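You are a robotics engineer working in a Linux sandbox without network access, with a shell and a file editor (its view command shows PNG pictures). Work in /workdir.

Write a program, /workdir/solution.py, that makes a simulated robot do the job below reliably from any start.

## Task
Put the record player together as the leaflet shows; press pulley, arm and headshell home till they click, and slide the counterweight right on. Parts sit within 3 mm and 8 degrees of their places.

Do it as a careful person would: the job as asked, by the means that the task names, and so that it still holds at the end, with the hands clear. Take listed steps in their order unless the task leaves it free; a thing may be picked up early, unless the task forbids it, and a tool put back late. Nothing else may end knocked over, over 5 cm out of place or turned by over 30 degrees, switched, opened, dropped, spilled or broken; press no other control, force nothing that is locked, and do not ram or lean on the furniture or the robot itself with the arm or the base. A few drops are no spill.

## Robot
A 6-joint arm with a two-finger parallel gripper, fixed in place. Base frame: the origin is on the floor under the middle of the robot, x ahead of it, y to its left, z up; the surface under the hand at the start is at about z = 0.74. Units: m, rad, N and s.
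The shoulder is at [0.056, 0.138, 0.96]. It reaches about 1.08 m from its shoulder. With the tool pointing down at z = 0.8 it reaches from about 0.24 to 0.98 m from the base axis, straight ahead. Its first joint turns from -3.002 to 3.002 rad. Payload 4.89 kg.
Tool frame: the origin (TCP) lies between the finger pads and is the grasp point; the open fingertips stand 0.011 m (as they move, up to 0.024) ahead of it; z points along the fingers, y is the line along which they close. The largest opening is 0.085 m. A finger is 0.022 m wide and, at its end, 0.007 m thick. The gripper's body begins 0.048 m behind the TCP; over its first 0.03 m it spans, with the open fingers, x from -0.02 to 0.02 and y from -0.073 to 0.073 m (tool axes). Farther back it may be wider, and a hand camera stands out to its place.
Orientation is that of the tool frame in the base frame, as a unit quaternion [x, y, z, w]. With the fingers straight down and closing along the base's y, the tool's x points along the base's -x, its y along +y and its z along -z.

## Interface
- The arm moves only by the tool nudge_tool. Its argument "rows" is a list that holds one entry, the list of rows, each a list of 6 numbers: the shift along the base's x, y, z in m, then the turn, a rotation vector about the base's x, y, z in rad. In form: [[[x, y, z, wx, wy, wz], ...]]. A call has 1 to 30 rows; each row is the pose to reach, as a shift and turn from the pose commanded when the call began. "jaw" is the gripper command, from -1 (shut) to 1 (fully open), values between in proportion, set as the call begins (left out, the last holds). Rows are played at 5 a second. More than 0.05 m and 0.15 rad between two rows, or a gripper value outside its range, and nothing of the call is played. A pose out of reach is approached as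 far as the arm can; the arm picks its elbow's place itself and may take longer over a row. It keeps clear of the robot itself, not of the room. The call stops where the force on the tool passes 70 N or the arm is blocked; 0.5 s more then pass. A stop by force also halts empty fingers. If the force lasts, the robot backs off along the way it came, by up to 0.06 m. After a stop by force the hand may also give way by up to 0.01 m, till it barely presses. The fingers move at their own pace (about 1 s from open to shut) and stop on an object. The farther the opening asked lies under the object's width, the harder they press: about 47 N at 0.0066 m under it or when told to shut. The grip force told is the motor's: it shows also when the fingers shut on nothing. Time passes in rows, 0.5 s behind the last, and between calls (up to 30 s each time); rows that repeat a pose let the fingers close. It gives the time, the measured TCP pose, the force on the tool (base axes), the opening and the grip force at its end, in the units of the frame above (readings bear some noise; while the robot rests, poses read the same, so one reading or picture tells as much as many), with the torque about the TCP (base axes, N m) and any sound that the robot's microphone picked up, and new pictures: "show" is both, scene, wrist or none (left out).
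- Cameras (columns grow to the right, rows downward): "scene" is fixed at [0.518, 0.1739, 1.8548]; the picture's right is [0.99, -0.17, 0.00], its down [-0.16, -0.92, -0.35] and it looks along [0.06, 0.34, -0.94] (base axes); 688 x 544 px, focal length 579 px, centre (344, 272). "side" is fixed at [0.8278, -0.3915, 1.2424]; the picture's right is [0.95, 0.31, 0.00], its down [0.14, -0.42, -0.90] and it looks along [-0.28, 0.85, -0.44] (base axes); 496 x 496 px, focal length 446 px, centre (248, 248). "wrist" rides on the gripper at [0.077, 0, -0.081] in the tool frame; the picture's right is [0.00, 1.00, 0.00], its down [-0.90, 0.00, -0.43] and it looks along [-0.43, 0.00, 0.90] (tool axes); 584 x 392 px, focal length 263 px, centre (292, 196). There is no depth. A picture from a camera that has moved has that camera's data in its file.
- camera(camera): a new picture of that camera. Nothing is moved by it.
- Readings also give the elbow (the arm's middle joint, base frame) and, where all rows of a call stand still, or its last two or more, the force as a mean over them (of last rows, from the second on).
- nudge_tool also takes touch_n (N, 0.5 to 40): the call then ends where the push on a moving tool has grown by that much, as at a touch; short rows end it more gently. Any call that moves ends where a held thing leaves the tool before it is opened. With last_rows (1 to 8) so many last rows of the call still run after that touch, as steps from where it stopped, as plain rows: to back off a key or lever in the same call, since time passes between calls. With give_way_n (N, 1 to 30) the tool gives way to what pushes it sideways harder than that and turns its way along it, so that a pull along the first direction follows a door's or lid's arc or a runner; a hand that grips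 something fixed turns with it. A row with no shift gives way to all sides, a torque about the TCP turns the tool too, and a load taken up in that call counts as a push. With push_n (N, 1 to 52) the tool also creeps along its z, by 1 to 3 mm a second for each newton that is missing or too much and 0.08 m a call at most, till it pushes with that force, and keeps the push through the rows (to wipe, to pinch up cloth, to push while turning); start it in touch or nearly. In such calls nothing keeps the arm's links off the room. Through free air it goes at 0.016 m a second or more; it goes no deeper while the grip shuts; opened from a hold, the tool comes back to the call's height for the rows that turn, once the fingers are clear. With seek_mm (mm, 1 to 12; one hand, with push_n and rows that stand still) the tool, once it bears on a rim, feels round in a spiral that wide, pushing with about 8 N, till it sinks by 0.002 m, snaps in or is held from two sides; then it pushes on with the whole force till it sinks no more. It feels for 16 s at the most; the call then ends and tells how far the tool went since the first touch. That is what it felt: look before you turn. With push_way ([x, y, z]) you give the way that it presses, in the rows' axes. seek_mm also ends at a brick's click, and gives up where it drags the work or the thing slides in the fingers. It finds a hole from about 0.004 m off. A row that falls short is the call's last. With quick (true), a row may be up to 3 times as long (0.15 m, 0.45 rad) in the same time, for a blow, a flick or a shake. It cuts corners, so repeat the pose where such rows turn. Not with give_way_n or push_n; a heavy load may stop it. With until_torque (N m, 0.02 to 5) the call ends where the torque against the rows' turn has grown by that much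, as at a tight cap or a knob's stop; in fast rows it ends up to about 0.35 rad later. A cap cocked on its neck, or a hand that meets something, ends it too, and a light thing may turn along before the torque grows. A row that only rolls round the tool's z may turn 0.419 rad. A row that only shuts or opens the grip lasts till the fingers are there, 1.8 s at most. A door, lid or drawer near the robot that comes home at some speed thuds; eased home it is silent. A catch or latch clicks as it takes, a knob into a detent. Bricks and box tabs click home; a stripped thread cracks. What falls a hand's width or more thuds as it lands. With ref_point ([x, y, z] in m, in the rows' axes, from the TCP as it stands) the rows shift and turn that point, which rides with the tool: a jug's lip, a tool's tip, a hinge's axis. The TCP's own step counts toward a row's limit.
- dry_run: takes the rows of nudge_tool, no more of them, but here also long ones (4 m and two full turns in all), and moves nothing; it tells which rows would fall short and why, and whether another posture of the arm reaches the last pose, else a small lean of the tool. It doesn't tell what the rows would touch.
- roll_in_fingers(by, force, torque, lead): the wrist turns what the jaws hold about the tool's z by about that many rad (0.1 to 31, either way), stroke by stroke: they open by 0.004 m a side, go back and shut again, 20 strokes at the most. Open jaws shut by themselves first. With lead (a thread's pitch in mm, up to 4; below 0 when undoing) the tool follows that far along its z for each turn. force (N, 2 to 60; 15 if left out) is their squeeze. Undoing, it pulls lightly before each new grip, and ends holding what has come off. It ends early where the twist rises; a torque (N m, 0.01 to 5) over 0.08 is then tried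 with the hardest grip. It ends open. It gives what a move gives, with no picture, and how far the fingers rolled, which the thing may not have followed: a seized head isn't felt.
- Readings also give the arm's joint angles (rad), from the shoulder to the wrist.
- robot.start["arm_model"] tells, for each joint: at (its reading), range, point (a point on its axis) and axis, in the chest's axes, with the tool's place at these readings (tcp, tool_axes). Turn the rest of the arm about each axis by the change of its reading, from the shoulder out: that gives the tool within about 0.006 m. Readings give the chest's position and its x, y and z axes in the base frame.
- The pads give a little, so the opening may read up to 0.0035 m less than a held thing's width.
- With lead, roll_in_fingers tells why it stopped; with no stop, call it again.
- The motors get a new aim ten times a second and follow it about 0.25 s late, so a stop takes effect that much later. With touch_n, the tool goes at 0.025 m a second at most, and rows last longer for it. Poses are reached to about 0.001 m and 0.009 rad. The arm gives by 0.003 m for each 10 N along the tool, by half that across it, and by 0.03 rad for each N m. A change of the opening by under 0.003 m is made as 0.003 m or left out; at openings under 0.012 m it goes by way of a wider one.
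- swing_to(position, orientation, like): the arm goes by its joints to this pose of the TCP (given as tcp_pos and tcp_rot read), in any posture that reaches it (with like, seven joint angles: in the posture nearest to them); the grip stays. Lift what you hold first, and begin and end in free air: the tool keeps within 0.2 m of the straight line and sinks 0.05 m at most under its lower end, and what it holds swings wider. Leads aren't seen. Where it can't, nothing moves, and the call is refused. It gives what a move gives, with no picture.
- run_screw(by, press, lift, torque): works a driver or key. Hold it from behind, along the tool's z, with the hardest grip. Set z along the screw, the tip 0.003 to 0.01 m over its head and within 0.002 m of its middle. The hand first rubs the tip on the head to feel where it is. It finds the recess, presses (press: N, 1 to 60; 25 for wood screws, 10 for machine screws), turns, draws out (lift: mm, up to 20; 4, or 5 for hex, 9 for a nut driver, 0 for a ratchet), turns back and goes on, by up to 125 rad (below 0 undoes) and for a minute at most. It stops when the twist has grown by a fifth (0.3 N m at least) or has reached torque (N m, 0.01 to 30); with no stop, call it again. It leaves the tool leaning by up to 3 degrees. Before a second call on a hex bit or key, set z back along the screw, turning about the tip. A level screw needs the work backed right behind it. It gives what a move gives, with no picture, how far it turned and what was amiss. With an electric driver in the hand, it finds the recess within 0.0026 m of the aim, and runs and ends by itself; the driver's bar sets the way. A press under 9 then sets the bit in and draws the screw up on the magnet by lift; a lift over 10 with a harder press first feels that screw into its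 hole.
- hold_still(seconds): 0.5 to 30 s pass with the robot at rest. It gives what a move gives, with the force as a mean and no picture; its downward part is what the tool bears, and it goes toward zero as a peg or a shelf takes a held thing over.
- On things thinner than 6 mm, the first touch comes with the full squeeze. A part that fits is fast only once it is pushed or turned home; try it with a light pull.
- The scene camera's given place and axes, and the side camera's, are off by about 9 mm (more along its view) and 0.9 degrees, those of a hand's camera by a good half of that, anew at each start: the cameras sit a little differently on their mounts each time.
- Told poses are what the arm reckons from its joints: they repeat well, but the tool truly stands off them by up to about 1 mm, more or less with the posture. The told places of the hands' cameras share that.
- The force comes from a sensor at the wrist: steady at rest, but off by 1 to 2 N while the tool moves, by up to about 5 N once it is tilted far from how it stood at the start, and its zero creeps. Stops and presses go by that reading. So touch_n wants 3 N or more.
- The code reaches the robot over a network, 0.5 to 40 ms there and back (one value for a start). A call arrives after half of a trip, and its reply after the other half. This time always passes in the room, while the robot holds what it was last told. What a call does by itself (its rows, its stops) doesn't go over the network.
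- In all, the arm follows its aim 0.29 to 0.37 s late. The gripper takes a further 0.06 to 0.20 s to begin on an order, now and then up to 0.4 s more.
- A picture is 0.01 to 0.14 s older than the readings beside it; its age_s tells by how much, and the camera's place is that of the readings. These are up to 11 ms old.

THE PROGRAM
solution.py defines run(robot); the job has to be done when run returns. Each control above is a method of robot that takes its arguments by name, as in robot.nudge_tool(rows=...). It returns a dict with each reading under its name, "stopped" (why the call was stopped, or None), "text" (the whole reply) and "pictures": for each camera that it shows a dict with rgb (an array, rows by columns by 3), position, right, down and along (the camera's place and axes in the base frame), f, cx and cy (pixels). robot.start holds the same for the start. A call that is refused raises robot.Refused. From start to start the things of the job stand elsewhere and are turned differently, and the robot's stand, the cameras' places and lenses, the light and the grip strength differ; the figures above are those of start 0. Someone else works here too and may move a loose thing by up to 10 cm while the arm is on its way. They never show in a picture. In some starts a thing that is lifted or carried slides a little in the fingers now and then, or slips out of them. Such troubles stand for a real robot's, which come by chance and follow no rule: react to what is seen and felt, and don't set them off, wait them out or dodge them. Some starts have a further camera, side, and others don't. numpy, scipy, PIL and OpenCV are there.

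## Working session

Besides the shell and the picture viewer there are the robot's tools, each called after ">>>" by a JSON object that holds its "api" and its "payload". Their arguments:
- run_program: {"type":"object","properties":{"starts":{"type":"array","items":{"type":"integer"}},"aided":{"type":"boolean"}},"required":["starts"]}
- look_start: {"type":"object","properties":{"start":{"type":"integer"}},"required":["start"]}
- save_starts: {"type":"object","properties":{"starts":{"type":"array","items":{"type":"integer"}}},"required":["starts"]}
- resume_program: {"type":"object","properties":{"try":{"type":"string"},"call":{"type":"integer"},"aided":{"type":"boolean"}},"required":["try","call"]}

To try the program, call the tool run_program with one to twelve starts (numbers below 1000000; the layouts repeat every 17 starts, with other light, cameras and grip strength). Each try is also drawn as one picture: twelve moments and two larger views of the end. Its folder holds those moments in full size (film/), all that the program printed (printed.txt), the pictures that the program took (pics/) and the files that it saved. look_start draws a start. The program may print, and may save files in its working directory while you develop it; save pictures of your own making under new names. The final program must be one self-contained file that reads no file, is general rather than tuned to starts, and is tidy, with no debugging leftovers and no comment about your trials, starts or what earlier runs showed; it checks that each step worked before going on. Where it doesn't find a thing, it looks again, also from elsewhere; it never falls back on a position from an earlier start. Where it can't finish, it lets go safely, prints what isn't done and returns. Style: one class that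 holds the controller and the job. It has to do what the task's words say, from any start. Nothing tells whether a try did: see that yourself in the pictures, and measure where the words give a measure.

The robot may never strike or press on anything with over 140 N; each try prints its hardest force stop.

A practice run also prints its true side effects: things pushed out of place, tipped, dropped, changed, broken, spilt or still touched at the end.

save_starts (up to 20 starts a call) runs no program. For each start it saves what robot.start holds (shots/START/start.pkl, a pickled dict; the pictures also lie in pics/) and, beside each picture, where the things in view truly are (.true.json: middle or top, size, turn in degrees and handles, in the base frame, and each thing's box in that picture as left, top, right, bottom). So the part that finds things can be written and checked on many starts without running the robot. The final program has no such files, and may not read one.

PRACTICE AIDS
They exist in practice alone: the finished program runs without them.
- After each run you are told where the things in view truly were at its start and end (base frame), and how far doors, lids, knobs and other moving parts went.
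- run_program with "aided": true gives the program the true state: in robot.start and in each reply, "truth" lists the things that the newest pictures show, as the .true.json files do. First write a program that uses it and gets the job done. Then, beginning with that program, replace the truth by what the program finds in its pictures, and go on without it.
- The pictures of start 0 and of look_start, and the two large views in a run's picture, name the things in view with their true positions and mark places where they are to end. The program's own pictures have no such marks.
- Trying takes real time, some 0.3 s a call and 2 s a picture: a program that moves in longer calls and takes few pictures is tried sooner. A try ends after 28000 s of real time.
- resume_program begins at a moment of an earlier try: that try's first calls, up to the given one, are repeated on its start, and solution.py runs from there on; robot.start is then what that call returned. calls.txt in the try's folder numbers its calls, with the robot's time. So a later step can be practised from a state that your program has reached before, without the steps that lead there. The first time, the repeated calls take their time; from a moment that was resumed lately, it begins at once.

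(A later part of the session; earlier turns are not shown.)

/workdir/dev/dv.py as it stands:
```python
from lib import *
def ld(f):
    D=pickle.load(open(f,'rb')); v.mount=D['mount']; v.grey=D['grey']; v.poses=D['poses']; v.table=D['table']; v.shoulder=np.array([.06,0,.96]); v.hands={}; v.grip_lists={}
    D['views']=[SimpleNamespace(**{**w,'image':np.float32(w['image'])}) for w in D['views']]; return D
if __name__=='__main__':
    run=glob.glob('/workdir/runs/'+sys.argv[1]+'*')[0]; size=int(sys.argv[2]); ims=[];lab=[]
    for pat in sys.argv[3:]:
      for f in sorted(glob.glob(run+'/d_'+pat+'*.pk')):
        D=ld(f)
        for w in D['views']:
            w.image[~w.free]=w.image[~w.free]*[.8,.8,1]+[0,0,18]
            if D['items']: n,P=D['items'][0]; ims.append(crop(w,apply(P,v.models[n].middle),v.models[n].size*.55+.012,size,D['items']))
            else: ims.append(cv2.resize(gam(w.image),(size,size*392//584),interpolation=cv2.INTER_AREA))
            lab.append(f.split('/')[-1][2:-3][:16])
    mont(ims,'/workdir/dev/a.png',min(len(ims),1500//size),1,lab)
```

```bash
cd /workdir; cat src/60_job.py; cat dev/tail.py; cat build.py
```

```text
    # ------------------------------------------------------------------ handling

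    def pick(self, name, plan):
        """Takes the part by the planned grip, after a last look, and lifts it clear."""
        self.set_jaws(plan.opening)
        grasp = plan.take @ plan.grip
        self.shunned.append(grasp)
        views = self.look_as_held(grasp, apply(grasp, self.fingertip(plan.width) * Z), (0.03, -0.03))
        pose = self.refine(name, plan.take, views, [0.002, 0.002, 0.0005, 0.002, 0.002, 0.03])
        if self.likeness(name, pose, views)[0] < 0.6 * SURE[name] or np.linalg.norm(twist_between(plan.take, pose)[:3]) > 4 * MM:
            raise Setback(f"the {name} is not where it was")
        self.poses[name], plan.take, grasp = pose, pose, pose @ plan.grip
        above = self.in_free_air(grasp @ shift(0, 0, -0.035), 0.004)
        self.travel(above)
        if self.creep(grasp, 7, 3 * MM) > 2.5 * MM:
            self.move(above)
            raise Setback(f"the fingers met something on their way to the {name}")
        self.bite_deeper(name, plan)
        grip = inv(pose) @ self.tool
        self.set_jaws(0, rows=2)
        if not -4 * MM < self.width - plan.width < 2.5 * MM:
            self.set_jaws(plan.opening)
            self.move(above)
            raise Setback(f"the fingers did not close on the {name} as they should")
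        self.shunned.pop()
        self.clicked.discard(name)
        self.held, self.held_width, self.grip = name, self.width, grip @ shift(0, (inv(grip) @ plan.grip)[1, 3], 0)
        self.presses[name] = 0
        if self.is_engaged(name):
            self.draw_out(name)
        self.move(self.within_reach(shift(0.025 * Z) @ self.tool))

    def draw_out(self, name):
        """Draws the held part straight out of its seat."""
        along = self.misfit(name, self.tool @ inv(self.grip))[0]
        self.move(shift(min(0, along - SEATS[name].entry - 8 * MM) * self.way_in(name)) @ self.tool)

    def bite_deeper(self, name, plan):
        """Improves a shallow grip by feeling on with the open fingers, as far as the ground allows."""
        growth, points = self.fingertip(plan.width) - self.fingertip(plan.opening), self.hand_points(plan.width + 4 * MM)
        for extra in (3 * MM, 1.5 * MM):
            grip = plan.grip @ shift(0, 0, extra)
            if (plan.bite + extra < 8 * MM and self.clearance((plan.leave @ grip)[None], points, (name,))[0] > -MM
                    and self.distance(name, np.eye(4), apply(grip, points)).min() > 0.5 * MM):
                touched = self.creep(plan.take @ grip @ shift(0, 0, growth), 4, 0.6 * MM) > 0.4 * MM
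                self.move(self.tool @ shift(0, 0, -growth - 0.3 * MM * touched))
                return

    def see_in_hand(self, views):
        """Measures how the held part sits in the fingers, where it may have slid, swung or, if it is a rod, rolled."""
        name, fronts = self.held, self.hand(self.width)[:-2]
        for box in fronts:
            box.low[0] = box.high[0] if box.high[2] > -0.03 else box.low[0]
        views = [SimpleNamespace(**{**vars(view), "told": inv(view.tool) @ view.told, "free": self.uncovered(view, fronts, 3)})
                 for view in views]
        pads, middle = shift(0, 0, self.fingertip(self.width) - 4 * MM), shift(self.models[name].middle)
        roll = 0.05 if self.held_width < THIN else 0.003
        first = pose = self.refine(name, inv(self.grip), views, [0.0006, 0.0004, 0.0003, roll, 0.01, 0.004], (3, 2, 1.5, 1.5), pads)
        likeness = self.likeness(name, pose, views)[0]
        shifts, ranked = np.mgrid[-9:10, 0:1, -6:16].reshape(3, -1).T * MM, []
        for swing in np.arange(-36, 37, 4) * DEG:
            swung = pads @ turn(swing * Y) @ inv(pads) @ pose
            scores = self.likeness(name, swung, views, shifts) - 4 * np.linalg.norm(shifts, axis=1) - 0.1 * abs(swing)
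            ranked.append((scores.max(), shift(shifts[scores.argmax()]) @ swung))
        for _, guess in sorted(ranked, key=lambda entry: -entry[0])[:3]:
            guess = self.refine(name, guess, views, [0.001, 0.0004, 0.001, roll, 0.04, 0.004], (2.5, 2, 1.5, 1.5), pads)
            change = twist_between(first @ middle, guess @ middle)
            merit = self.likeness(name, guess, views)[0] - 0.06 - 15 * np.linalg.norm(change[:3]) - 0.2 * abs(change[4])
            if merit > likeness:
                pose, likeness = guess, merit
        self.grip = inv(pose)
        return likeness

    def see_base(self, name, poses, views):
        """Measures anew what the part sits on, with the part in the way at these poses; returns whether that is still there."""
        base = SEATS[name].on
        doubt = [0.0003, 0.0003, 0.00015, 0.0002, 0.0002, 0.004] if base == "plinth" else [0.0006, 0.0006, 0.0006, 0.005, 0.001, 0.01]
        for pose, view in zip(poses, views):
            view.free &= ~self.silhouette(name, pose, view)
        seat_frame = self.poses[base] @ shift(SEATS[name].pose[:3, 3])
        pose = self.refine(base, self.poses[base], views, doubt, (4, 3, 2, 1.5, 1.5), seat_frame)
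        if self.agreement(base, pose, views) < 0.28:
            self.doubted.add(base)
            return False
        seen = self.poses[name]
        self.place_base(base, pose)
        self.poses[name] = seen
        return True

    def silhouette(self, name, pose, view):
        height, width = view.free.shape
        pixels = np.mgrid[1:height:3, 1:width:3][::-1].transpose(1, 2, 0)
        eye = apply(inv(pose), self.camera_pose(view)[:3, 3])
        met = self.cast(name, eye, self.rays(view, pixels).reshape(-1, 3) @ pose[:3, :3])[1].reshape(pixels.shape[:2]) >= 0
        return cv2.resize(cv2.dilate(np.uint8(met), np.ones((3, 3))), (width, height), interpolation=cv2.INTER_NEAREST) > 0

    def place_base(self, name, pose):
        """Notes a thing's new pose, and that of the parts that ride on it."""
        change = pose @ inv(self.poses.get(name, pose))
        for other in self.done:
            if name in ("plinth", SEATS[other].on) and other in self.poses:
                self.poses[other] = change @ self.poses[other]
        self.poses[name] = pose

    def let_go(self, opening):
        """Opens the fingers and draws them back."""
        self.poses[self.held], self.held = self.tool @ inv(self.grip), None
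        self.set_jaws(opening)
        self.move(self.within_reach(self.tool @ shift(0, 0, -0.045)))

    def put_down(self, pose, opening):
        """Lowers the held part until it rests at about this pose, and leaves it."""
        self.travel(self.in_free_air(shift(0.018 * Z) @ pose @ self.grip, 0.008))
        self.see_in_hand([self.picture()])
        self.creep(shift(-5 * MM * Z) @ pose @ self.grip, 4, 1.5 * MM)
        self.let_go(opening)

    def put_in(self, name, plan):
        """Brings the held part to its seat, feels it in and lets go."""
        spec = SEATS[name]
        relative = inv(self.poses[spec.on]) @ shift(spec.short * self.way_in(name)) @ plan.leave
        self.brought.add(name)
        for _ in range(3):
            end = self.poses[spec.on] @ relative @ self.grip
            mouth = self.seat_pose(name)[:3, 3] - spec.mouth * self.way_in(name)
            views = self.look_as_held(end, mouth, (0.045, -0.045, 0))
            self.see_in_hand(views)
            if not self.see_base(name, [view.tool @ inv(self.grip) for view in views], views):
                break
            way, end = self.way_in(name), self.poses[spec.on] @ relative @ self.grip
            nearly = (shift(-(spec.short + 2 * MM) * way) @ end)[None]
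            if not self.effort(nearly, self.width) < np.inf or self.clearance(nearly, self.hand_points(plan.width), (name,)) < -MM:
                raise Setback(f"the {name} has slid too far in the fingers")
            self.travel(shift(-(spec.entry + 5 * MM) * way) @ end)
            self.fitting = name
            if (self.peck_in if self.held_width < THIN else self.feel_in)(spec, end, way):
                self.let_go(plan.release)
                return
            self.draw_out(name)
        self.doubted.add(spec.on)
        self.shunned.append(end)
        raise Setback(f"the {name} does not go in")

    def feel_in(self, spec, end, way):
        """Slides the held part in toward the tool pose end; returns whether it got far enough."""
        def gap():
            return ((end - self.tool) @ inv(self.grip))[:3, 3] * (self.held not in self.clicked)

        self.creep(shift(4 * MM * way) @ end, 6, 1.5 * MM)
        if gap() @ way > spec.entry + 4.5 * MM:
            return False
        if gap() @ way > max(spec.entry - 3 * MM, spec.short):
            self.push(way, 7, 4)
        if gap() @ way > max(spec.entry - 3 * MM, spec.short):
            self.push(way, 10, 3, seek_mm=3)
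        elif gap() @ way > spec.short + 1.2 * MM:
            self.push(way, 12, 15)
        for tilt in (3.5 * DEG, -7 * DEG, 3.5 * DEG):
            if spec.short + 1.8 * MM < gap() @ way < spec.entry - 2.5 * MM:
                self.rock(way, tilt)
        if spec.clicks and spec.on == "arm":
            for force in (9, 13, 17, 21):
                if self.held not in self.clicked and -2 * MM < gap() @ way < 4 * MM:
                    self.push(way, force)
        self.ease_off(way)
        return gap() @ way < max(spec.short + 2.5 * MM, 0.4 * spec.entry) and np.linalg.norm(np.cross(gap(), way)) < 4.5 * MM

    def rock(self, way, tilt):
        """Tilts the held part about the mouth of its seat while pushing, to free it where it binds."""
        mouth = self.seat_pose(self.held)[:3, 3] - SEATS[self.held].mouth * way
        rows = [np.r_[0, 0, 0, share * tilt * self.tool[:3, 1]] for share in np.minimum(1, np.arange(1, 13) / 8)]
        self.nudge(rows, push_n=8, push_way=way.tolist(), ref_point=(mouth - self.tool[:3, 3]).tolist())

    def peck_in(self, spec, end, way):
        """Like feel_in, for a weak grip: it tries places in widening rings, with light touches and no rubbing."""
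        rim, aim, ahead = spec.entry + 3 * MM, end, heading(end[:3, :3] @ GAZE)
        for radius, count in ((0, 1), (1.2 * MM, 6), (2.4 * MM, 12)):
            for angle in sorted(np.arange(count) * 2 * np.pi / count, key=lambda angle: abs(np.sin(angle))):
                last, aim = aim, shift(apply(turn((ahead + angle) * Z), radius * X)) @ end
                self.move(*(shift(-(rim + 2 * MM) * way) @ tool for tool in (last, aim)))
                rim = spec.entry - 5 * MM + self.creep(shift(-(spec.entry - 5 * MM) * way) @ aim, 3.5, 0.4 * MM)
                if rim < spec.entry - 3.5 * MM:
                    self.creep(shift(-spec.short * way) @ aim, 3.5, 0.5 * MM)
                    return True
        return False

    def fingertips_on(self, name, spots, slide=np.zeros(3)):
        """The roomiest tool pose with the shut fingertips on one of the spots, from which they can slide so far."""
        tools = np.array([shift(spot) @ turn(yaw * DEG * Z) @ turn(-slant * DEG * Y) @ DOWN @ shift(0, 0, -self.fingertip(0))
                          for spot in spots for yaw in range(0, 360, 15) for slant in (0, 10, 20)])
        room = np.min([self.clearance(shift(share * slide) @ tools, self.hand_points(0), (name,)) for share in (0, 0.5, 1)], 0)
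        costs = np.where(room > 0, self.effort(tools, 0) - 20 * room, np.inf)
        return tools[costs.argmin()] if costs.min() < np.inf else None

    def press(self, name):
        """Presses the part down with the shut fingertips until it clicks."""
        tool = self.fingertips_on(name, [apply(self.poses[name], self.models[name].skin[:, 2].max() * Z)])
        self.presses[name] += 1
        if tool is None:
            raise Setback(f"there is no room to press the {name}")
        self.set_jaws(0)
        self.travel(shift(0.012 * Z) @ tool)
        self.fitting = name
        self.creep(shift(-8 * MM * Z) @ tool, 5)
        for force in (15, 28, 40, 52):
            if name not in self.clicked:
                self.push(-Z, force)
        self.ease_off(-Z)
        self.move(shift(0.03 * Z) @ tool)

    def drag(self, name):
        """Draws a part that cannot be gripped where it lies toward more room, with the shut fingertips on its top."""
        pose, skin = self.poses[name], apply(self.poses[name], self.models[name].skin)
        top, options = skin[skin[:, 2] > skin[:, 2].max() - MM].mean(0), []
        for yaw, length in itertools.product(range(0, 360, 30), (0.015, 0.03)):
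            slide = apply(turn(yaw * DEG * Z), length * X)
            if min(self.room(skin + share * slide + MM * Z, (name,)).min() for share in (0.3, 0.6, 1)) > -0.5 * MM:
                there = self.rested(name, shift(slide) @ pose)
                gain = np.isfinite(self.stances(name, there).least).mean() - 3 * abs(there[2, 3] - pose[2, 3])
                options.append((gain + 0.05 * self.chance.random() - 0.3 * (np.linalg.norm(top + slide - self.shoulder) - 0.6) ** 2, slide))
        spots = [top + [x, y, 0] for x in (0, -5 * MM, 5 * MM) for y in (0, -5 * MM, 5 * MM)]
        for _, slide in sorted(options, key=lambda entry: -entry[0]):
            tool = self.fingertips_on(name, spots, slide)
            if tool is not None:
                self.set_jaws(0)
                self.travel(shift(0.012 * Z) @ tool)
                self.creep(shift(-5 * MM * Z) @ tool, 3.5, MM)
                self.nudge([np.r_[share * slide, 0, 0, 0] for share in np.linspace(0, 1, 12)], push_n=4, push_way=(-Z).tolist())
                self.move(shift(0.03 * Z) @ self.tool)
                self.poses[name] = shift(0.7 * slide) @ pose
                return
        raise Impasse(f"there is no way to grip the {name}")

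    def misfit(self, name, pose):
        """How far the pose is from the part's seat: along the way in, across it, and in angle."""
        goal, way = self.seat_pose(name), self.way_in(name)
        offset = goal[:3, 3] - pose[:3, 3]
        if name in ROUND:
            angle = angle_between(pose[:3, 2], goal[:3, 2])
            angle = min(angle, np.pi - angle) if name == "counterweight" else angle
        else:
            angle = min(np.linalg.norm(twist_between(pose, alike)[3:]) for alike in self.alikes(name, goal))
        return offset @ way, np.linalg.norm(np.cross(offset, way)), angle

    def is_home(self, name):
        along, across, angle = self.misfit(name, self.poses[name])
        if name in self.clicked:
            return np.hypot(along, across) < 3.5 * MM and angle < 6 * DEG
        return -2.5 * MM < along < 1.8 * MM and across < 2.2 * MM and angle < 5 * DEG and (self.presses[name] > 1 or not SEATS[name].clicks)

    def is_engaged(self, name):
        """Whether the part is at least partly in its seat."""
        along, across, angle = self.misfit(name, self.poses[name])
        return -4 * MM < along < SEATS[name].entry + 2 * MM and across < 6 * MM and (angle < 20 * DEG or SEATS[name].on == "plinth")

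    def is_ready_to_press(self, name):
        """Whether the part stands on its shaft or in its hole, and the arm's tube in line with the fork."""
        spec, (along, across, angle) = SEATS[name], self.misfit(name, self.poses[name])
        in_line = name != "arm" or abs(apply(inv(self.seat_pose(name)) @ self.poses[name], -0.1 * Y)[0]) < 2 * MM
        return (spec.clicks and spec.on == "plinth" and self.presses[name] < 2 and in_line
                and -2.5 * MM < along < spec.entry - 2 * MM and across < 2.2 * MM and angle < 6 * DEG)

    # ------------------------------------------------------------------ the job

    def clear_doubts(self):
        """Looks again for whatever may have been moved; a finished part that has left its seat is to be done again."""
        for name in [name for name in SOLIDS if name in self.doubted]:
            try:
                self.find(name)
                if name in self.done and not self.is_home(name):
                    self.done.remove(name)
            except Impasse as impasse:
                print(f"Going on, though {impasse}.")
            finally:
                self.doubted.discard(name)

    def next_part(self):
        return next((name for name in SEATS if name not in self.done), None)

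    def advance(self, name):
        """Looks at the part and does the next thing that it needs."""
        self.find(name)
        self.clear_doubts()
        if name != self.next_part():
            return
        if self.is_home(name):
            self.done.append(name)
            self.shunned = []
        elif self.is_ready_to_press(name):
            self.press(name)
        else:
            self.carry(name)

    def carry(self, name):
        """Takes the part to its seat or to a stopover; if that fails it is put back."""
        plan, in_seat = self.next_move(name)
        if not plan:
            return self.drag(name)
        lay_low = self.poses[name][2, 3] < self.table + 0.045
        self.pick(name, plan)
        try:
            if in_seat:
                self.put_in(name, plan)
            else:
                self.put_down(plan.leave, plan.release)
        except Setback:
            if self.held and lay_low:
                self.relax()
                self.put_down(plan.take, plan.opening)
            raise

    def relax(self):
        """Gets the hand off whatever it bears on, and a little higher."""
        if np.linalg.norm(self.force) > 12:
            self.ease_off(-unit(self.force))
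        outward = (self.tool[:3, 3] - self.shoulder) * [1, 1, 0]
        cramped = np.linalg.norm(outward) < 0.45 and self.tool[2, 3] > self.table + 0.12
        self.follow([self.within_reach(shift(0.02 * Z + 0.04 * cramped * unit(outward)) @ self.tool)])

    def set_aside(self):
        """Lowers whatever is still held onto a bare place, or failing that right where it is, and lets go."""
        if self.held:
            pose = self.tool @ inv(self.grip)
            try:
                for spot in self.free_spots(self.held)[:1]:
                    there = self.rested(self.held, shift(spot - apply(pose, self.models[self.held].middle)) @ pose)
                    self.put_down(there, min(self.held_width + 0.016, OPEN))
            except Setback as setback:
                print(f"No bare place was reached: {setback}.")
        if self.held:
            self.creep(shift((self.table - self.tool[2, 3]) * Z) @ self.tool, 4, 4 * MM)
            self.let_go(min(self.held_width + 0.016, OPEN))

    def work(self):
        """Works on the first part that is not home, until all are or one has used up its tries."""
        while True:
            name, self.fitting = self.next_part(), None
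            try:
                if self.doubted:
                    self.clear_doubts()
                elif name and self.tries[name] > 0:
                    self.tries[name] -= 1
                    self.advance(name)
                else:
                    return
            except Setback as setback:
                print(f"Setback: {setback}.")
                if name and isinstance(setback, Impasse):
                    self.tries[name] -= 5
                self.relax()
                self.set_aside()

    def assemble(self):
        """Does the job, looks it over, and leaves the hand clear."""
        try:
            self.take_stock()
            self.work()
            if not self.next_part():
                self.doubted = {"weight", "arm", "counterweight"}
                self.work()
        except Setback as setback:
            print(f"Stopping: {setback}.")
        try:
            self.set_aside()
            self.travel(self.within_reach(shift(0.45, 0.1, 1.1) @ DOWN))
        except Setback as setback:
            print(f"The hand is not parked: {setback}.")
        missing = [name for name in SEATS if name not in self.done]
        print(f"Not in place: {', '.join(missing)}." if missing else "The record player is assembled.")


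# ---- dev instrumentation
import pickle, time, os, sys, json
np.set_printoptions(precision=1, suppress=True, linewidth=170)
TN={'plinth':'walnut plinth','tray':'parts board','pulley':'motor pulley','idler':'idler wheel','hub':'spindle hub','platter':'spoked platter','mat':'cork mat','weight':'spindle weight','arm':'pickup arm','counterweight':'counterweight','headshell':'headshell','leaflet':'record player leaflet'}
class Wrap:
    def __init__(s,r): s.r=r; s.n=0; s.start=r.start; s.Refused=r.Refused; s.truth={}; s.log=open('log.txt','w'); s.t=0; s.T={}; s.N={}
    def __getattr__(s,k):
        f=getattr(s.r,k)
        def g(**a):
            s.n+=1; t0=time.time(); d=f(**a); s.T[k]=s.T.get(k,0)+time.time()-t0; s.N[k]=s.N.get(k,0)+1; s.t=d.get('time') or s.t
            for x in d.get('truth') or []: s.truth[x['name']]=x
            if k!='camera':
                extra=[l for l in d['text'].split('\n') if not re.fullmatch('stops so far: [^|]*',l) and not l.startswith(('time','tcp_','force:','moment','grip_w','finger_f','joint','elbow','chest','truth','mean '))]
                o={q:w for q,w in a.items() if q not in('rows','push_way')}
                extra=[e.replace('the force on the tool changed by as much as was asked; the commanded pose now lies on the row\'s line, as far along as the tool got','touch') for e in extra]
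                if 'jaw' in o or 'touch_n' in o and len(extra)<2 and all(e.endswith('touch') for e in extra): o={}; extra=[e for e in extra if not e.endswith('touch')]
                if o or extra: s.log.write('  #%d t%.0f %s n%d p%s F%s w%.1f %s\n'%(s.n,s.t,o,len(a.get('rows',[[]])[0]),np.array(d['tcp_pos'])*1e3,np.array(d['force']),d['grip_width']*1e3,' | '.join(extra)[:330])); s.log.flush()
            return d
        return g
def tw(a,b): return twist_between(a,b)*[1e3,1e3,1e3,57.3,57.3,57.3]
KEEP=('mount','calibrated','grey','table','table_top','bare','poses','done','held','grip','clicked','presses','brought','dropped','doubted','tries')
class Dev(Assembler):
    def L(s,*a): s.robot.log.write('#%d t%.0f '%(s.robot.n,s.robot.t)+' '.join(str(x) for x in a)+'\n'); s.robot.log.flush()
    def save(s,tag,views,items):
        pickle.dump(dict(views=[{k:(np.uint8(w) if k=='image' else w) for k,w in vars(v).items() if k not in('paints','edges')} for v in views],items=items,mount=s.mount,grey=s.grey,poses=dict(s.poses),table=s.table,truth=dict(s.robot.truth),grip=s.grip),open('d_%03d_%s.pk'%(s.robot.n,tag),'wb'))
    def terr(s,n,P):
        t=s.robot.truth.get(TN[n])
        return '' if t is None else 'truth d%s tilt %s'%((apply(P,s.models[n].middle)-t['centre'])*1e3,t['tilt'])
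    def herr(s,tool,g):
        t=s.robot.truth.get(TN[s.held])
        if t is None: return ''
        f=lambda g:(apply(tool@inv(g),s.models[s.held].middle)-t['centre'])@tool[:3,:3]*1e3
        return 'tool-frame err was%s now%s tilt %s est %.0f'%(f(g),f(s.grip),t['tilt'],np.arccos(np.clip((tool@inv(s.grip))[2,2],-1,1))/DEG)
    def look_from(s,tools):
        s.views=super().look_from(tools); return s.views
    def survey(s,lap):
        r=super().survey(lap); s.L('survey',lap); s.save('survey',r,[]); return r
    def spot(s,n,views,least):
        r=super().spot(n,views,least)
        if not r: s.L('spot none',n)
        return r
    def take_stock(s):
        if RESUME:
            vars(s).update(pickle.load(open(RESUME,'rb')))
            if not isinstance(s.presses,dict): s.presses=dict.fromkeys(SEATS,0)
            return
        super().take_stock(); s.L('stock',tw(np.eye(4),s.mount),round(s.table,4),s.doubted)
    def inspect(s,n,place):
        P,l,W=super().inspect(n,place); s.L('inspect',n,'%.2f'%l,apply(P,s.models[n].middle)*1e3,'up',P[2,:3].round(2).tolist(),s.terr(n,P),*(['misfit',np.array(s.misfit(n,P))*[1e3,1e3,57.3]] if n in SEATS and SEATS[n].on in s.poses and s.misfit(n,P)[1]<.02 else [])); s.save('insp_'+n,W,[(n,P)]); return P,l,W
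    def next_move(s,n):
        t0=time.time(); p,i=super().next_move(n)
        if not p: s.L('NOPLAN',n,'%.0fs'%(time.time()-t0)); return p,i
        s.seat=i; s.L('plan',n,'grip',(inv(p.grip)[:3,3]*1e3).round(),'b%.0f'%(p.bite*1e3),'cost %.1f slants %d %d w%.0f o%.0f r%.0f seat %d %.0fs'%(p.cost,*[np.arccos(np.clip(-(x@p.grip)[2,2],-1,1))/DEG for x in(p.take,p.leave)],p.width*1e3,p.opening*1e3,p.release*1e3,i,time.time()-t0)); return p,i
    def pick(s,n,p):
        if s.drops is None: s.drops=dict(DROPS); s.rng=np.random.default_rng(int(abs(s.robot.start['tcp_pos'][0]*1e4))+os.getpid())
        s.fuse=None
        try:
            super().pick(n,p)
            if s.drops.get(n,0)>0 and s.seat: s.fuse=s.rng.uniform(.02,.12) if s.rng.random()<.5 else s.rng.uniform(.07,.5)
        finally: s.L('pick',n,'l %.2f'%s.likeness(n,s.poses[n],s.views)[0],'w %.1f'%(s.shut*1e3)); s.save('pick_'+n,s.views,[(n,s.poses[n])])
    def see_in_hand(s,views):
        g=s.grip; l=super().see_in_hand(views); s.L('inhand','%.2f'%l,tw(inv(g),inv(s.grip)),s.herr(views[-1].tool,g)); s.save('hand_'+s.held,views[-1:],[(s.held,views[-1].tool@inv(s.grip))]); return l
    def see_base(s,m,poses,views):
        n=SEATS[m].on; P=s.poses[n]; r=super().see_base(m,poses,views); s.L('base',n,'%.2f'%s.agreement(n,s.poses[n],views),tw(P,s.poses[n]),'' if s.held else 'then misfit %s'%(np.array(s.misfit(m,s.poses[m]))*[1e3,1e3,57.3]))
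        if s.held or not r: s.save('base_'+n,views,[(n,s.poses[n])])
        return r
    def set_jaws(s,w,rows=1):
        super().set_jaws(w,rows)
        if rows==2: s.shut=s.width
    shut=0
    def drag(s,n):
        s.L('DRAG',n); super().drag(n); s.L('dragged')
    drops=None; fuse=None
    def nudge(s,rows,**o):
        rows=np.asarray(rows,float)
        if s.held and s.fuse is not None and not o:
            at=s.tool[:3,3]+rows[:,:3]; d=np.cumsum(np.linalg.norm(np.diff(np.vstack([s.tool[:3,3],at]),axis=0),axis=1))
            if d[-1]>s.fuse:
                k=int((d>s.fuse).argmax()); s.fuse=None; T=s.tool; goals=[twisted(T,r) for r in rows]
                if k: super().nudge(rows[:k])
                s.L('TESTDROP',s.held,s.tool[:3,3]*1e3); n=s.held; s.held=None; s.drops[n]-=1
                super().nudge([twist_between(s.tool,g) for g in goals[k:k+2]],jaw=float(min(1,2*(s.width+.012)/OPEN-1)))
                super().nudge(np.zeros((4,6))); s.held=n; return super().nudge(np.zeros((2,6)),jaw=-1)
            s.fuse-=d[-1]
        return super().nudge(rows,**o)
    def clear_doubts(s):
        if 'weight' in SKIP: s.doubted.discard('weight')
        if s.doubted: s.L('DOUBT',s.doubted)
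        super().clear_doubts()
    def creep(s,*a,**k):
        r=super().creep(*a,**k); s.L('creep short %.1f'%(r*1e3),s.force); return r
    def next_part(s):
        return next((n for n in SEATS if n not in s.done and n not in SKIP),None)
    def rock(s,w,t):
        s.L('ROCK',t/DEG); super().rock(w,t)
    def advance(s,n):
        pickle.dump({k:getattr(s,k) for k in KEEP},open('state_%03d_%s.pk'%(s.robot.n,n),'wb'))
        try: return super().advance(n)
        except Setback as e: s.L('SETBACK',e); raise
def run(robot):
    t0=time.time(); d=Dev(Wrap(robot))
    try: d.assemble()
    finally: d.L('END',d.done,'real %.0f'%(time.time()-t0),{k:(d.robot.N[k],round(x)) for k,x in d.robot.T.items()})
import glob,sys,os
s=open('/workdir/src/00_head.py').read().rstrip()+"\n\n\nclass Assembler:\n"+"\n\n".join(open(f).read().rstrip() for f in sorted(glob.glob('/workdir/src/[1-8]*.py')))+"\n"
if len(sys.argv)>1:
    s+=open('/workdir/dev/tail.py').read()+"\nRESUME=%r\nDROPS=%s\nSKIP=%r\n"%(sys.argv[2] if len(sys.argv)>2 else None,os.environ.get('DROPS','{}'),os.environ.get('SKIP','').split())
else: s+='\n\ndef run(robot):\n    Assembler(robot).assemble()\n'
open('/workdir/solution.py','w').write(s); compile(s,'solution.py','exec')
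```

```bash
cd /workdir; ls runs | tail -12; cat dev/t8.py; cat dev/br.sh; grep -E "plan|SETBACK|inspect|TESTDROP|NOPLAN|DRAG" runs/018_start59/log.txt | cut -c1-170 | sed -n '20,80p'
```

```text
015_start39
016_start37
017_start57
017_start58
017_start59
017_start60
017_start63
018_start59
018_start64
018_start65
018_start66
018_start67
from dv import *
S=pickle.load(open(glob.glob('/workdir/runs/017_start59/state_30*_arm.pk')[0],'rb')); vars(v).update(S)
D=ld('/workdir/runs/017_start59/d_351_insp_arm.pk'); v.poses['arm']=D['items'][0][1]
for k in range(4):
    p,i=v.next_move('arm'); G=p.take@p.grip; v.shunned.append(G); v.width=p.opening
    print(p.cost,v.joints(G),G[:3,2])
    level=shift(apply(G,v.fingertip(p.width)*Z)-G[:3,3])@G
    for a in (.03,-.03): 
        T=level@shift(-.03,a,-.075); print('  ',v.joints(T),v.joints(v.in_free_air(T,.016)))
    T=G@shift(0,0,-.035); print('  ',v.joints(T),v.joints(v.in_free_air(T,.004)))
#!/bin/bash
# brief log: only the unusual lines
for d in /workdir/runs/$1*; do echo "== $d"; python3 - $d <<'P'
import sys,re
L=open(sys.argv[1]+'/log.txt').read().split('\n')
for l in L:
    keep=any(k in l for k in('SETBACK','END','seek','stopped','Traceback','NOPLAN','DRAG','TESTDROP','DOUBT','ROCK','pop')) or 'survey' in l and not l.startswith('#25 ')
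    m=re.search(r'inspect (\w+) (\S+)',l)
    if m and float(m[2])<.6: keep=True
    m=re.search(r'plan \w+ cost (\S+)',l)
    if m and float(m[1])>1.2: keep=True
    m=re.search(r'inhand (\S+) \[(.*?)\]',l)
    if m and (float(m[1])<.45 or max(abs(float(x)) for x in m[2].split())>1.6): keep=True
    m=re.search(r'base \w+ (\S+) \[(.*?)\]',l)
    if m and (float(m[1])<.45 or max(abs(float(x)) for x in m[2].split())>1.2): keep=True
    m=re.search(r'misfit \[(.*?)\]',l)
    if m and any(abs(float(x))>t for x,t in zip(m[1].split(),(1.3,1.3,2.5))): keep=True
    if keep: print(re.sub(r' +',' ',l)[:260])
print('snaps',sum('snap' in l for l in L))
P
done
#179 t461 plan arm grip [41. -0. 21.] b4 cost 3.1 slants 27 60 w9 o19 r25 seat 1 1s
#257 t615 inspect arm 0.95 [589.6 485.5 835.2] up [0.0, 0.0, 1.0] truth d[-1.4 -0.5  1.2] tilt 1 misfit [0.2 1.1 0.4]
#272 t649 inspect arm 0.94 [590.2 485.7 834.7] up [0.0, -0.0, 1.0] truth d[-0.8 -0.3  0.7] tilt 0 misfit [-0.3  0.3  0.1]
#277 t658 inspect counterweight 0.90 [849.5 462.5 766. ] up [-0.0, -1.0, 0.0] truth d[-0.5 -0.5 -0. ] tilt 90
#277 t658 plan counterweight grip [-3.  0. 17.] b7 cost 0.3 slants 0 0 w30 o46 r46 seat 1 2s
#303 t709 inspect counterweight 0.77 [648.  525.7 843.9] up [-1.0, 0.0, 0.0] truth d[ 0.  -0.3 -0.1] tilt 90 misfit [-0.5  0.   0.6]
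#308 t717 inspect headshell 0.74 [741.4 348.1 759.1] up [-0.04, -0.01, 1.0] truth d[-0.6  0.1  0.1] tilt 90
#308 t717 plan headshell grip [-18.   0.  20.] b7 cost 0.2 slants 2 0 w17 o33 r33 seat 1 2s
#318 t735 TESTDROP headshell [725.2 361.4 812.6]
#321 t740 SETBACK the headshell slipped out of the fingers
#329 t751 inspect headshell 0.75 [728.9 359.8 759. ] up [-0.0, -0.0, 1.0] truth d[-0.1 -0.2  0. ] tilt 90
#329 t751 plan headshell grip [-18.   0.  20.] b7 cost 0.1 slants 0 0 w17 o33 r33 seat 1 1s
#339 t775 TESTDROP headshell [553.8 470.7 897.4]
#342 t779 SETBACK the headshell slipped out of the fingers
#350 t790 inspect headshell 0.19 [542.6 460.6 790.2] up [-0.03, 0.12, 0.99] truth d[ 20.6 -85.4  -4.8] tilt 91
#362 t827 inspect headshell 0.85 [521.9 545.7 794.3] up [-0.0, -0.0, -1.0] truth d[-0.1 -0.3 -0.7] tilt 91
#362 t827 plan headshell grip [-23.  -0.  14.] b5 cost 2.4 slants 15 45 w17 o33 r33 seat 0 5s
#384 t874 inspect headshell 0.87 [641.6 116.7 749.1] up [0.0, 0.0, -1.0] truth d[-1.4 -0.3  0.1] tilt 91
#384 t874 plan headshell grip [18.  0. 20.] b2 cost 2.8 slants 0 59 w17 o33 r33 seat 0 3s
#409 t928 inspect headshell 0.81 [610.4  97.1 749.1] up [-0.0, 0.0, -1.0] truth d[-0.6  0.1  0.1] tilt 91
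#409 t928 plan headshell grip [18.  0. 20.] b2 cost 2.7 slants 0 60 w17 o33 r33 seat 0 3s
#432 t972 inspect headshell 0.82 [612.1  97.7 749.1] up [-0.0, 0.0, -1.0] truth d[-0.9 -0.3  0.1] tilt 91
#432 t972 plan headshell grip [18.  0. 20.] b2 cost 2.7 slants 0 60 w17 o33 r33 seat 0 2s
#455 t1016 inspect headshell 0.80 [610.7  97.5 749.1] up [-0.0, 0.0, -1.0] truth d[-0.3 -0.5  0.1] tilt 91
#455 t1016 plan headshell grip [18.  0. 20.] b2 cost 2.7 slants 0 60 w17 o33 r33 seat 0 2s
#478 t1060 inspect headshell 0.81 [611.   97.3 749.1] up [-0.0, 0.0, -1.0] truth d[-1.  -0.7  0.1] tilt 91
#478 t1060 plan headshell grip [18.  0. 20.] b2 cost 2.7 slants 0 60 w17 o33 r33 seat 0 3s
#501 t1105 inspect headshell 0.82 [611.9  97.4 749.1] up [-0.0, 0.0, -1.0] truth d[-0.1 -0.6  0.1] tilt 91
#501 t1105 plan headshell grip [18.  0. 20.] b2 cost 2.7 slants 0 60 w17 o33 r33 seat 0 2s
#524 t1150 inspect headshell 0.80 [612.   97.4 749.1] up [-0.0, 0.0, -1.0] truth d[-1.  -0.6  0.1] tilt 91
#524 t1150 plan headshell grip [18.  0. 20.] b2 cost 2.7 slants 0 60 w17 o33 r33 seat 0 2s
#547 t1194 inspect headshell 0.81 [610.9  96.8 749.1] up [-0.0, 0.0, -1.0] truth d[-0.1 -0.2  0.1] tilt 91
#547 t1194 plan headshell grip [18.  0. 20.] b2 cost 2.7 slants 0 60 w17 o33 r33 seat 0 2s
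#570 t1239 inspect headshell 0.80 [610.8  97.4 749.1] up [-0.0, 0.0, -1.0] truth d[-0.2 -0.6  0.1] tilt 91
#570 t1239 plan headshell grip [18.  0. 20.] b2 cost 2.7 slants 0 60 w17 o33 r33 seat 0 2s
#593 t1283 inspect headshell 0.67 [624.7 112.6 749.2] up [0.0, -0.0, -1.0] truth d[16.7 15.6  0.2] tilt 91
#593 t1283 plan headshell grip [-20.  -0.  17.] b3 cost 3.3 slants 15 45 w17 o33 r33 seat 0 3s
#617 t1328 inspect headshell 0.80 [643.3 111.1 749.1] up [0.0, 0.0, -1.0] truth d[-0.7  0.1  0.1] tilt 91
#617 t1328 plan headshell grip [18.  0. 20.] b2 cost 2.7 slants 0 60 w17 o33 r33 seat 0 4s
#629 t1354 SETBACK the headshell slipped out of the fingers
#635 t1364 inspect headshell 0.87 [643.2 111.5 749.1] up [-0.0, 0.0, -1.0] truth d[-0.8 -0.5  0.1] tilt 91
#635 t1364 plan headshell grip [18.  0. 20.] b2 cost 2.7 slants 0 60 w17 o33 r33 seat 0 4s
#659 t1412 inspect headshell 0.82 [610.1  99.8 749.1] up [-0.0, 0.0, -1.0] truth d[-0.9 -0.2  0.1] tilt 91
#659 t1412 plan headshell grip [18.  0. 20.] b2 cost 2.7 slants 0 60 w17 o33 r33 seat 0 3s
#682 t1455 inspect headshell 0.81 [611.3  98.5 749.1] up [-0.0, 0.0, -1.0] truth d[-0.7 -0.5  0.1] tilt 91
#682 t1455 plan headshell grip [18.  0. 20.] b2 cost 2.7 slants 0 60 w17 o33 r33 seat 0 2s
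#705 t1499 inspect headshell 0.81 [610.7  98.  749.1] up [-0.0, 0.0, -1.0] truth d[-0.3 -0.   0.1] tilt 91
#705 t1499 plan headshell grip [18.  0. 20.] b2 cost 2.7 slants 0 60 w17 o33 r33 seat 0 3s
```

```bash
cd /workdir; cat src/20_see.py
```

```text
    # ------------------------------------------------------------------ models

    def build_model(self, name):
        """Samples the sharp edges and the surface of a part."""
        edges, skin = [], []
        solids = SOLIDS[name]

        def arc(frame, radius, z, first=0.0, last=2 * np.pi):
            count = int(np.clip((last - first) * radius / MM, 6, 150))
            a = first + (np.arange(count) + 0.5) / count * (last - first)
            points = np.c_[radius * np.cos(a), radius * np.sin(a), np.full(count, z)]
            edges.append(np.c_[apply(frame, points), np.c_[-np.sin(a), np.cos(a), 0 * a] @ frame[:3, :3].T])

        for solid in solids:
            if solid.radius:
                for end in solid.rims:
                    arc(solid.frame, solid.radius, (solid.low, solid.high)[end][2])
            else:
                edges.append(self.box_edges(solid))
            skin.append(self.surface(solid, np.clip(np.median(solid.high - solid.low) / 12, 3 * MM, 9 * MM)))
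        if name in SPOKED:
            inner, outer, half = WINDOW
            top = solids[0].high[2]
            for quarter in range(4):
                frame = turn(quarter * 90 * DEG * Z)
                for radius in (inner, outer):
                    arc(frame, radius, top, np.arcsin(half / radius), np.arccos(half / radius))
                for side in (half, -half):
                    ends = [(np.sqrt(radius ** 2 - half ** 2), side, top) for radius in (inner, outer)]
                    edges.append(self.line(*apply(frame, ends)))
        skin = np.vstack(skin)
        if name in SPOKED:
            skin = skin[self.window_depth(skin) < 0]
        return SimpleNamespace(edges=np.vstack(edges), skin=skin, middle=(skin.min(0) + skin.max(0)) / 2,
                               size=np.linalg.norm(np.ptp(skin, axis=0)))

    @staticmethod
    def line(a, b):
        """Points between a and b, each with the line's direction."""
        count = int(np.clip(np.linalg.norm(b - a) / (1.2 * MM), 2, 70))
        share = (np.arange(count) + 1.0) / (count + 1)
        return np.c_[a + share[:, None] * (b - a), np.tile(unit(b - a), (count, 1))]

    def box_edges(self, box):
        pairs = itertools.combinations(corners(box), 2)
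        return np.vstack([self.line(*apply(box.frame, ends)) for ends in pairs if np.not_equal(*ends).sum() == 1])

    @staticmethod
    def surface(solid, step):
        """Points spread over a solid's surface."""
        axes = [np.linspace(a, b, int(np.ceil((b - a) / step)) + 1) for a, b in zip(solid.low, solid.high)]
        if not solid.radius:
            grid = np.stack(np.meshgrid(*axes), -1).reshape(-1, 3)
            return apply(solid.frame, grid[((grid == solid.low) | (grid == solid.high)).any(1)])
        points = []
        for radius in np.arange(solid.radius, 0, -step):
            a = np.linspace(0, 2 * np.pi, 4 * max(2, int(2 * radius / step)), endpoint=False)
            for z in axes[2] if radius == solid.radius else axes[2][[0, -1]]:
                points.append(np.c_[radius * np.cos(a), radius * np.sin(a), np.full(len(a), z)])
        return apply(solid.frame, np.vstack(points))

    @staticmethod
    def window_depth(points):
        """How far points lie within a window of the platter or the mat."""
        inner, outer, half = WINDOW
        radius = np.hypot(points[..., 0], points[..., 1])
        return np.minimum(np.minimum(radius - inner, outer - radius), np.abs(points[..., :2]).min(-1) - half)

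    def cast(self, name, eye, rays):
        """Depth at which each ray from eye first meets the part (all in its frame), and the solid met."""
        depth, which = np.full(len(rays), np.inf), np.full(len(rays), -1)
        for index, solid in enumerate(SOLIDS[name]):
            start = (eye - solid.frame[:3, 3]) @ solid.frame[:3, :3]
            way = np.asarray(rays) @ solid.frame[:3, :3] + 1e-12
            low, high = (solid.low + 2e-5 - start) / way, (solid.high - 2e-5 - start) / way
            enter, leave = np.minimum(low, high).max(1), np.maximum(low, high).min(1)
            if solid.radius:
                a, b = way[:, 0] ** 2 + way[:, 1] ** 2, way[:, :2] @ start[:2]
                square = b * b - a * (start[:2] @ start[:2] - (solid.radius - 6e-5) ** 2)
                root = np.sqrt(np.maximum(square, 0))
                enter, leave = np.maximum(enter, (-b - root) / a), np.minimum(leave, (-b + root) / a)
            hit = (enter < leave) & (enter > 0) & (enter < depth)
            if name in SPOKED:
                hit &= self.window_depth(start + enter[:, None] * way) < 0
            depth[hit], which[hit] = enter[hit], index
        return depth, which

    def riders(self, name, pose):
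        """The finished parts that sit on this one, with their poses."""
        poses = {name: pose}
        for other in self.done:
            if SEATS[other].on in poses and other != name:
                poses[other] = poses[SEATS[other].on] @ SEATS[other].pose
        return list(poses.items())[1:]

    def in_sight(self, name, pose, eye, points):
        """Which points are not hidden from the eye by the parts that sit on this one."""
        shown = np.ones(len(points), bool)
        for other, other_pose in self.riders(name, pose):
            other_eye = apply(inv(other_pose), eye)
            shown &= self.cast(other, other_eye, apply(inv(other_pose), points) - other_eye)[0] > 0.995
        return shown

    def outline(self, name, pose, view, stride=1):
        """The part's visible edge points: in the base frame, in the picture, and their normals there."""
        camera = self.camera_pose(view)
        eye = apply(inv(pose), camera[:3, 3])
        edges = [self.models[name].edges]
        for solid in SOLIDS[name]:
            if solid.radius and solid.high[2] - solid.low[2] > 2.5 * MM:
                seen_from = apply(inv(solid.frame), eye)
                spread = np.arccos(min(1.0, solid.radius / (np.hypot(*seen_from[:2]) + 1e-9)))
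                for a in heading(seen_from) + np.array([spread, -spread]) if spread else ():
                    ends = [(solid.radius * np.cos(a), solid.radius * np.sin(a), end[2]) for end in (solid.low, solid.high)]
                    edges.append(self.line(*apply(solid.frame, ends)))
        edges = np.vstack(edges)[::stride]
        points = apply(pose, edges[:, :3])
        shown = self.cast(name, eye, edges[:, :3] - eye)[0] > 0.998
        shown &= self.in_sight(name, pose, camera[:3, 3], points)
        shown &= (points - camera[:3, 3]) @ camera[:3, 2] > 0.02
        points, tangents = points[shown], edges[shown, 3:] @ pose[:3, :3].T
        pixels = self.project(view, points)
        along = self.project(view, points + 1e-4 * tangents) - pixels + 1e-12
        return points, pixels, unit(along[:, ::-1] * [-1, 1])

    # ------------------------------------------------------------------ pictures

    def camera_pose(self, view):
        return shift(view.slack) @ view.told @ self.mount

    def project(self, view, points):
        local = apply(inv(self.camera_pose(view)), points)
        return local[..., :2] / np.maximum(local[..., 2:], 0.005) * view.focal + view.centre

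    def rays(self, view, pixels):
        pixels = np.asarray(pixels, float)
        local = np.concatenate([(pixels - view.centre) / view.focal, np.ones(pixels.shape[:-1] + (1,))], -1)
        return local @ self.camera_pose(view)[:3, :3].T

    def onto_level(self, view, pixels, height):
        eye, rays = self.camera_pose(view)[:3, 3], self.rays(view, pixels)
        return eye + rays * (height - eye[2]) / np.minimum(rays[..., 2:], -1e-3)

    @staticmethod
    def usable(view, pixels):
        """Which pixels lie in the picture and are not covered by the gripper."""
        column, row = np.rint(pixels).astype(int).T
        height, width = view.free.shape
        return view.free[row.clip(0, height - 1), column.clip(0, width - 1)]

    @staticmethod
    def nearest_edges(view, pixels, normals, reach):
        """Offset along each normal to the best edge within reach, and that edge's strength."""
        steps = np.arange(-reach - 1, reach + 1.01, 0.25)
        profile = 0
        for aside in (-1, 0, 1):
            at = (pixels + aside * normals[:, ::-1] * [-1, 1])[:, None] + steps[:, None] * normals[:, None]
            profile = profile + cv2.remap(view.image, at.astype(np.float32), None, cv2.INTER_CUBIC) / 3
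        slope, steps = np.linalg.norm(profile[:, 4:] - profile[:, :-4], axis=2), steps[3:-3]
        before, here, after = slope[:, :-2], slope[:, 1:-1], slope[:, 2:]
        merit = np.where((here >= before) & (here > after) & (here > 3),
                         np.sqrt(here) * np.exp(-0.85 * (steps / reach) ** 2), 0)
        best = np.arange(len(pixels)), merit.argmax(1)
        bend = np.minimum(before[best] - 2 * here[best] + after[best], -1e-6)
        offsets = steps[best[1]] + 0.125 * np.clip((before[best] - after[best]) / bend, -1, 1)
        return offsets, np.where(merit[best] > 0, np.minimum(here[best] / 12, 1), 0)

    def edge_terms(self, name, pose, view, reach):
        """Matched edge points: their pixel offsets, strengths, and how each moves with the part."""
        points, pixels, normals = self.outline(name, pose, view)
        keep = self.usable(view, pixels)
        points, pixels, normals = points[keep], pixels[keep], normals[keep]
        if not len(points):
            return points, np.zeros(0), np.zeros(0), np.zeros((0, 3))
        offsets, strengths = self.nearest_edges(view, pixels, normals, reach)
        camera = self.camera_pose(view)
        depth = (points - camera[:3, 3]) @ camera[:3, 2]
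        gain = np.c_[normals * view.focal, -((pixels - view.centre) * normals).sum(1)] / depth[:, None]
        return points, offsets, strengths, gain @ camera[:3, :3].T

    @staticmethod
    def robust_step(jacobian, offsets, strengths, reach, stiffness, strain):
        """One least-squares step that discounts stray edges and is drawn toward a prior."""
        step = np.zeros(jacobian.shape[1])
        for _ in range(6):
            weights = strengths / (1 + ((offsets - jacobian @ step) / max(0.35, reach / 4)) ** 2)
            step = np.linalg.solve(jacobian.T @ (weights[:, None] * jacobian) + stiffness,
                                   jacobian.T @ (weights * offsets) - stiffness @ strain)
        return step

    def refine(self, name, pose, views, doubt, reaches=(5, 3.5, 2.5, 2, 1.5, 1.5), about=None):
        """Fits the part's edges to the pictures, chiefly near the frame about; doubt is how far its six freedoms may go."""
        prior = frame = shift(apply(pose, self.models[name].middle)) if about is None else about
        offset, both = inv(frame) @ pose, np.kron(np.eye(2), frame[:3, :3])
        stiffness = both @ np.diag(1 / np.square(doubt)) @ both.T
        for reach in reaches:
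            terms = [self.edge_terms(name, frame @ offset, view, reach) for view in views]
            points, offsets, strengths, gain = (np.concatenate(column) for column in zip(*terms))
            levers = points - frame[:3, 3]
            if about is not None:
                strengths = strengths / (1 + np.square(levers / 0.1).sum(1))
            step = self.robust_step(np.c_[gain, np.cross(levers, gain)], offsets, strengths, reach, stiffness, twist_between(prior, frame))
            frame = twisted(frame, step)
        return frame @ offset

    def agreement(self, name, pose, views):
        """The share of the part's visible edges that lie right on edges of the pictures."""
        terms = [self.edge_terms(name, pose, view, 1.5) for view in views]
        offsets, strengths = (np.concatenate([term[index] for term in terms]) for index in (1, 2))
        return (((abs(offsets) < 0.7) * strengths).sum() + 10) / (len(offsets) + 15)

    def calibrate(self, plinth, sightings, views):
        """Finds how the camera really sits on the hand, from the plinth's seeming pose in views from all round."""
        count = len(views)
        doubt = np.r_[[0.05] * 3, 0.001, 0.001, 0.2, [0.008] * 3, [0.015] * 3, [0.0002] * 3 * count]
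        for reach in (6, 5, 4, 3, 2, 1.5, 1.5, 1.5):
            terms = []
            for index, view in enumerate(views):
                points, offsets, strengths, gain = self.edge_terms("plinth", plinth, view, reach)
                if reach == 6:
                    offsets = (gain * (apply(sightings[index] @ inv(plinth), points) - points)).sum(1)
                    strengths = np.ones(len(points))
                camera = self.camera_pose(view)
                jacobian = np.zeros((len(points), len(doubt)))
                jacobian[:, :6] = np.c_[gain, np.cross(points - plinth[:3, 3], gain)]
                jacobian[:, 6:9] = -gain @ view.told[:3, :3]
                jacobian[:, 9:12] = -np.cross(points - camera[:3, 3], gain) @ view.told[:3, :3]
                jacobian[:, 12 + 3 * index:15 + 3 * index] = -gain
                terms.append((jacobian, offsets, strengths))
            strain = np.r_[np.zeros(3), np.cross(Z, plinth[:3, 2]), twist_between(np.eye(4), self.mount),
                           np.ravel([view.slack for view in views])]
            step = self.robust_step(*(np.concatenate(column) for column in zip(*terms)), reach,
                                    np.diag(1 / doubt ** 2), strain)
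            plinth, self.mount = twisted(plinth, step[:6]), twisted(self.mount, step[6:12])
            for view, slack in zip(views, step[12:].reshape(-1, 3)):
                view.slack = view.slack + slack
        return plinth
```

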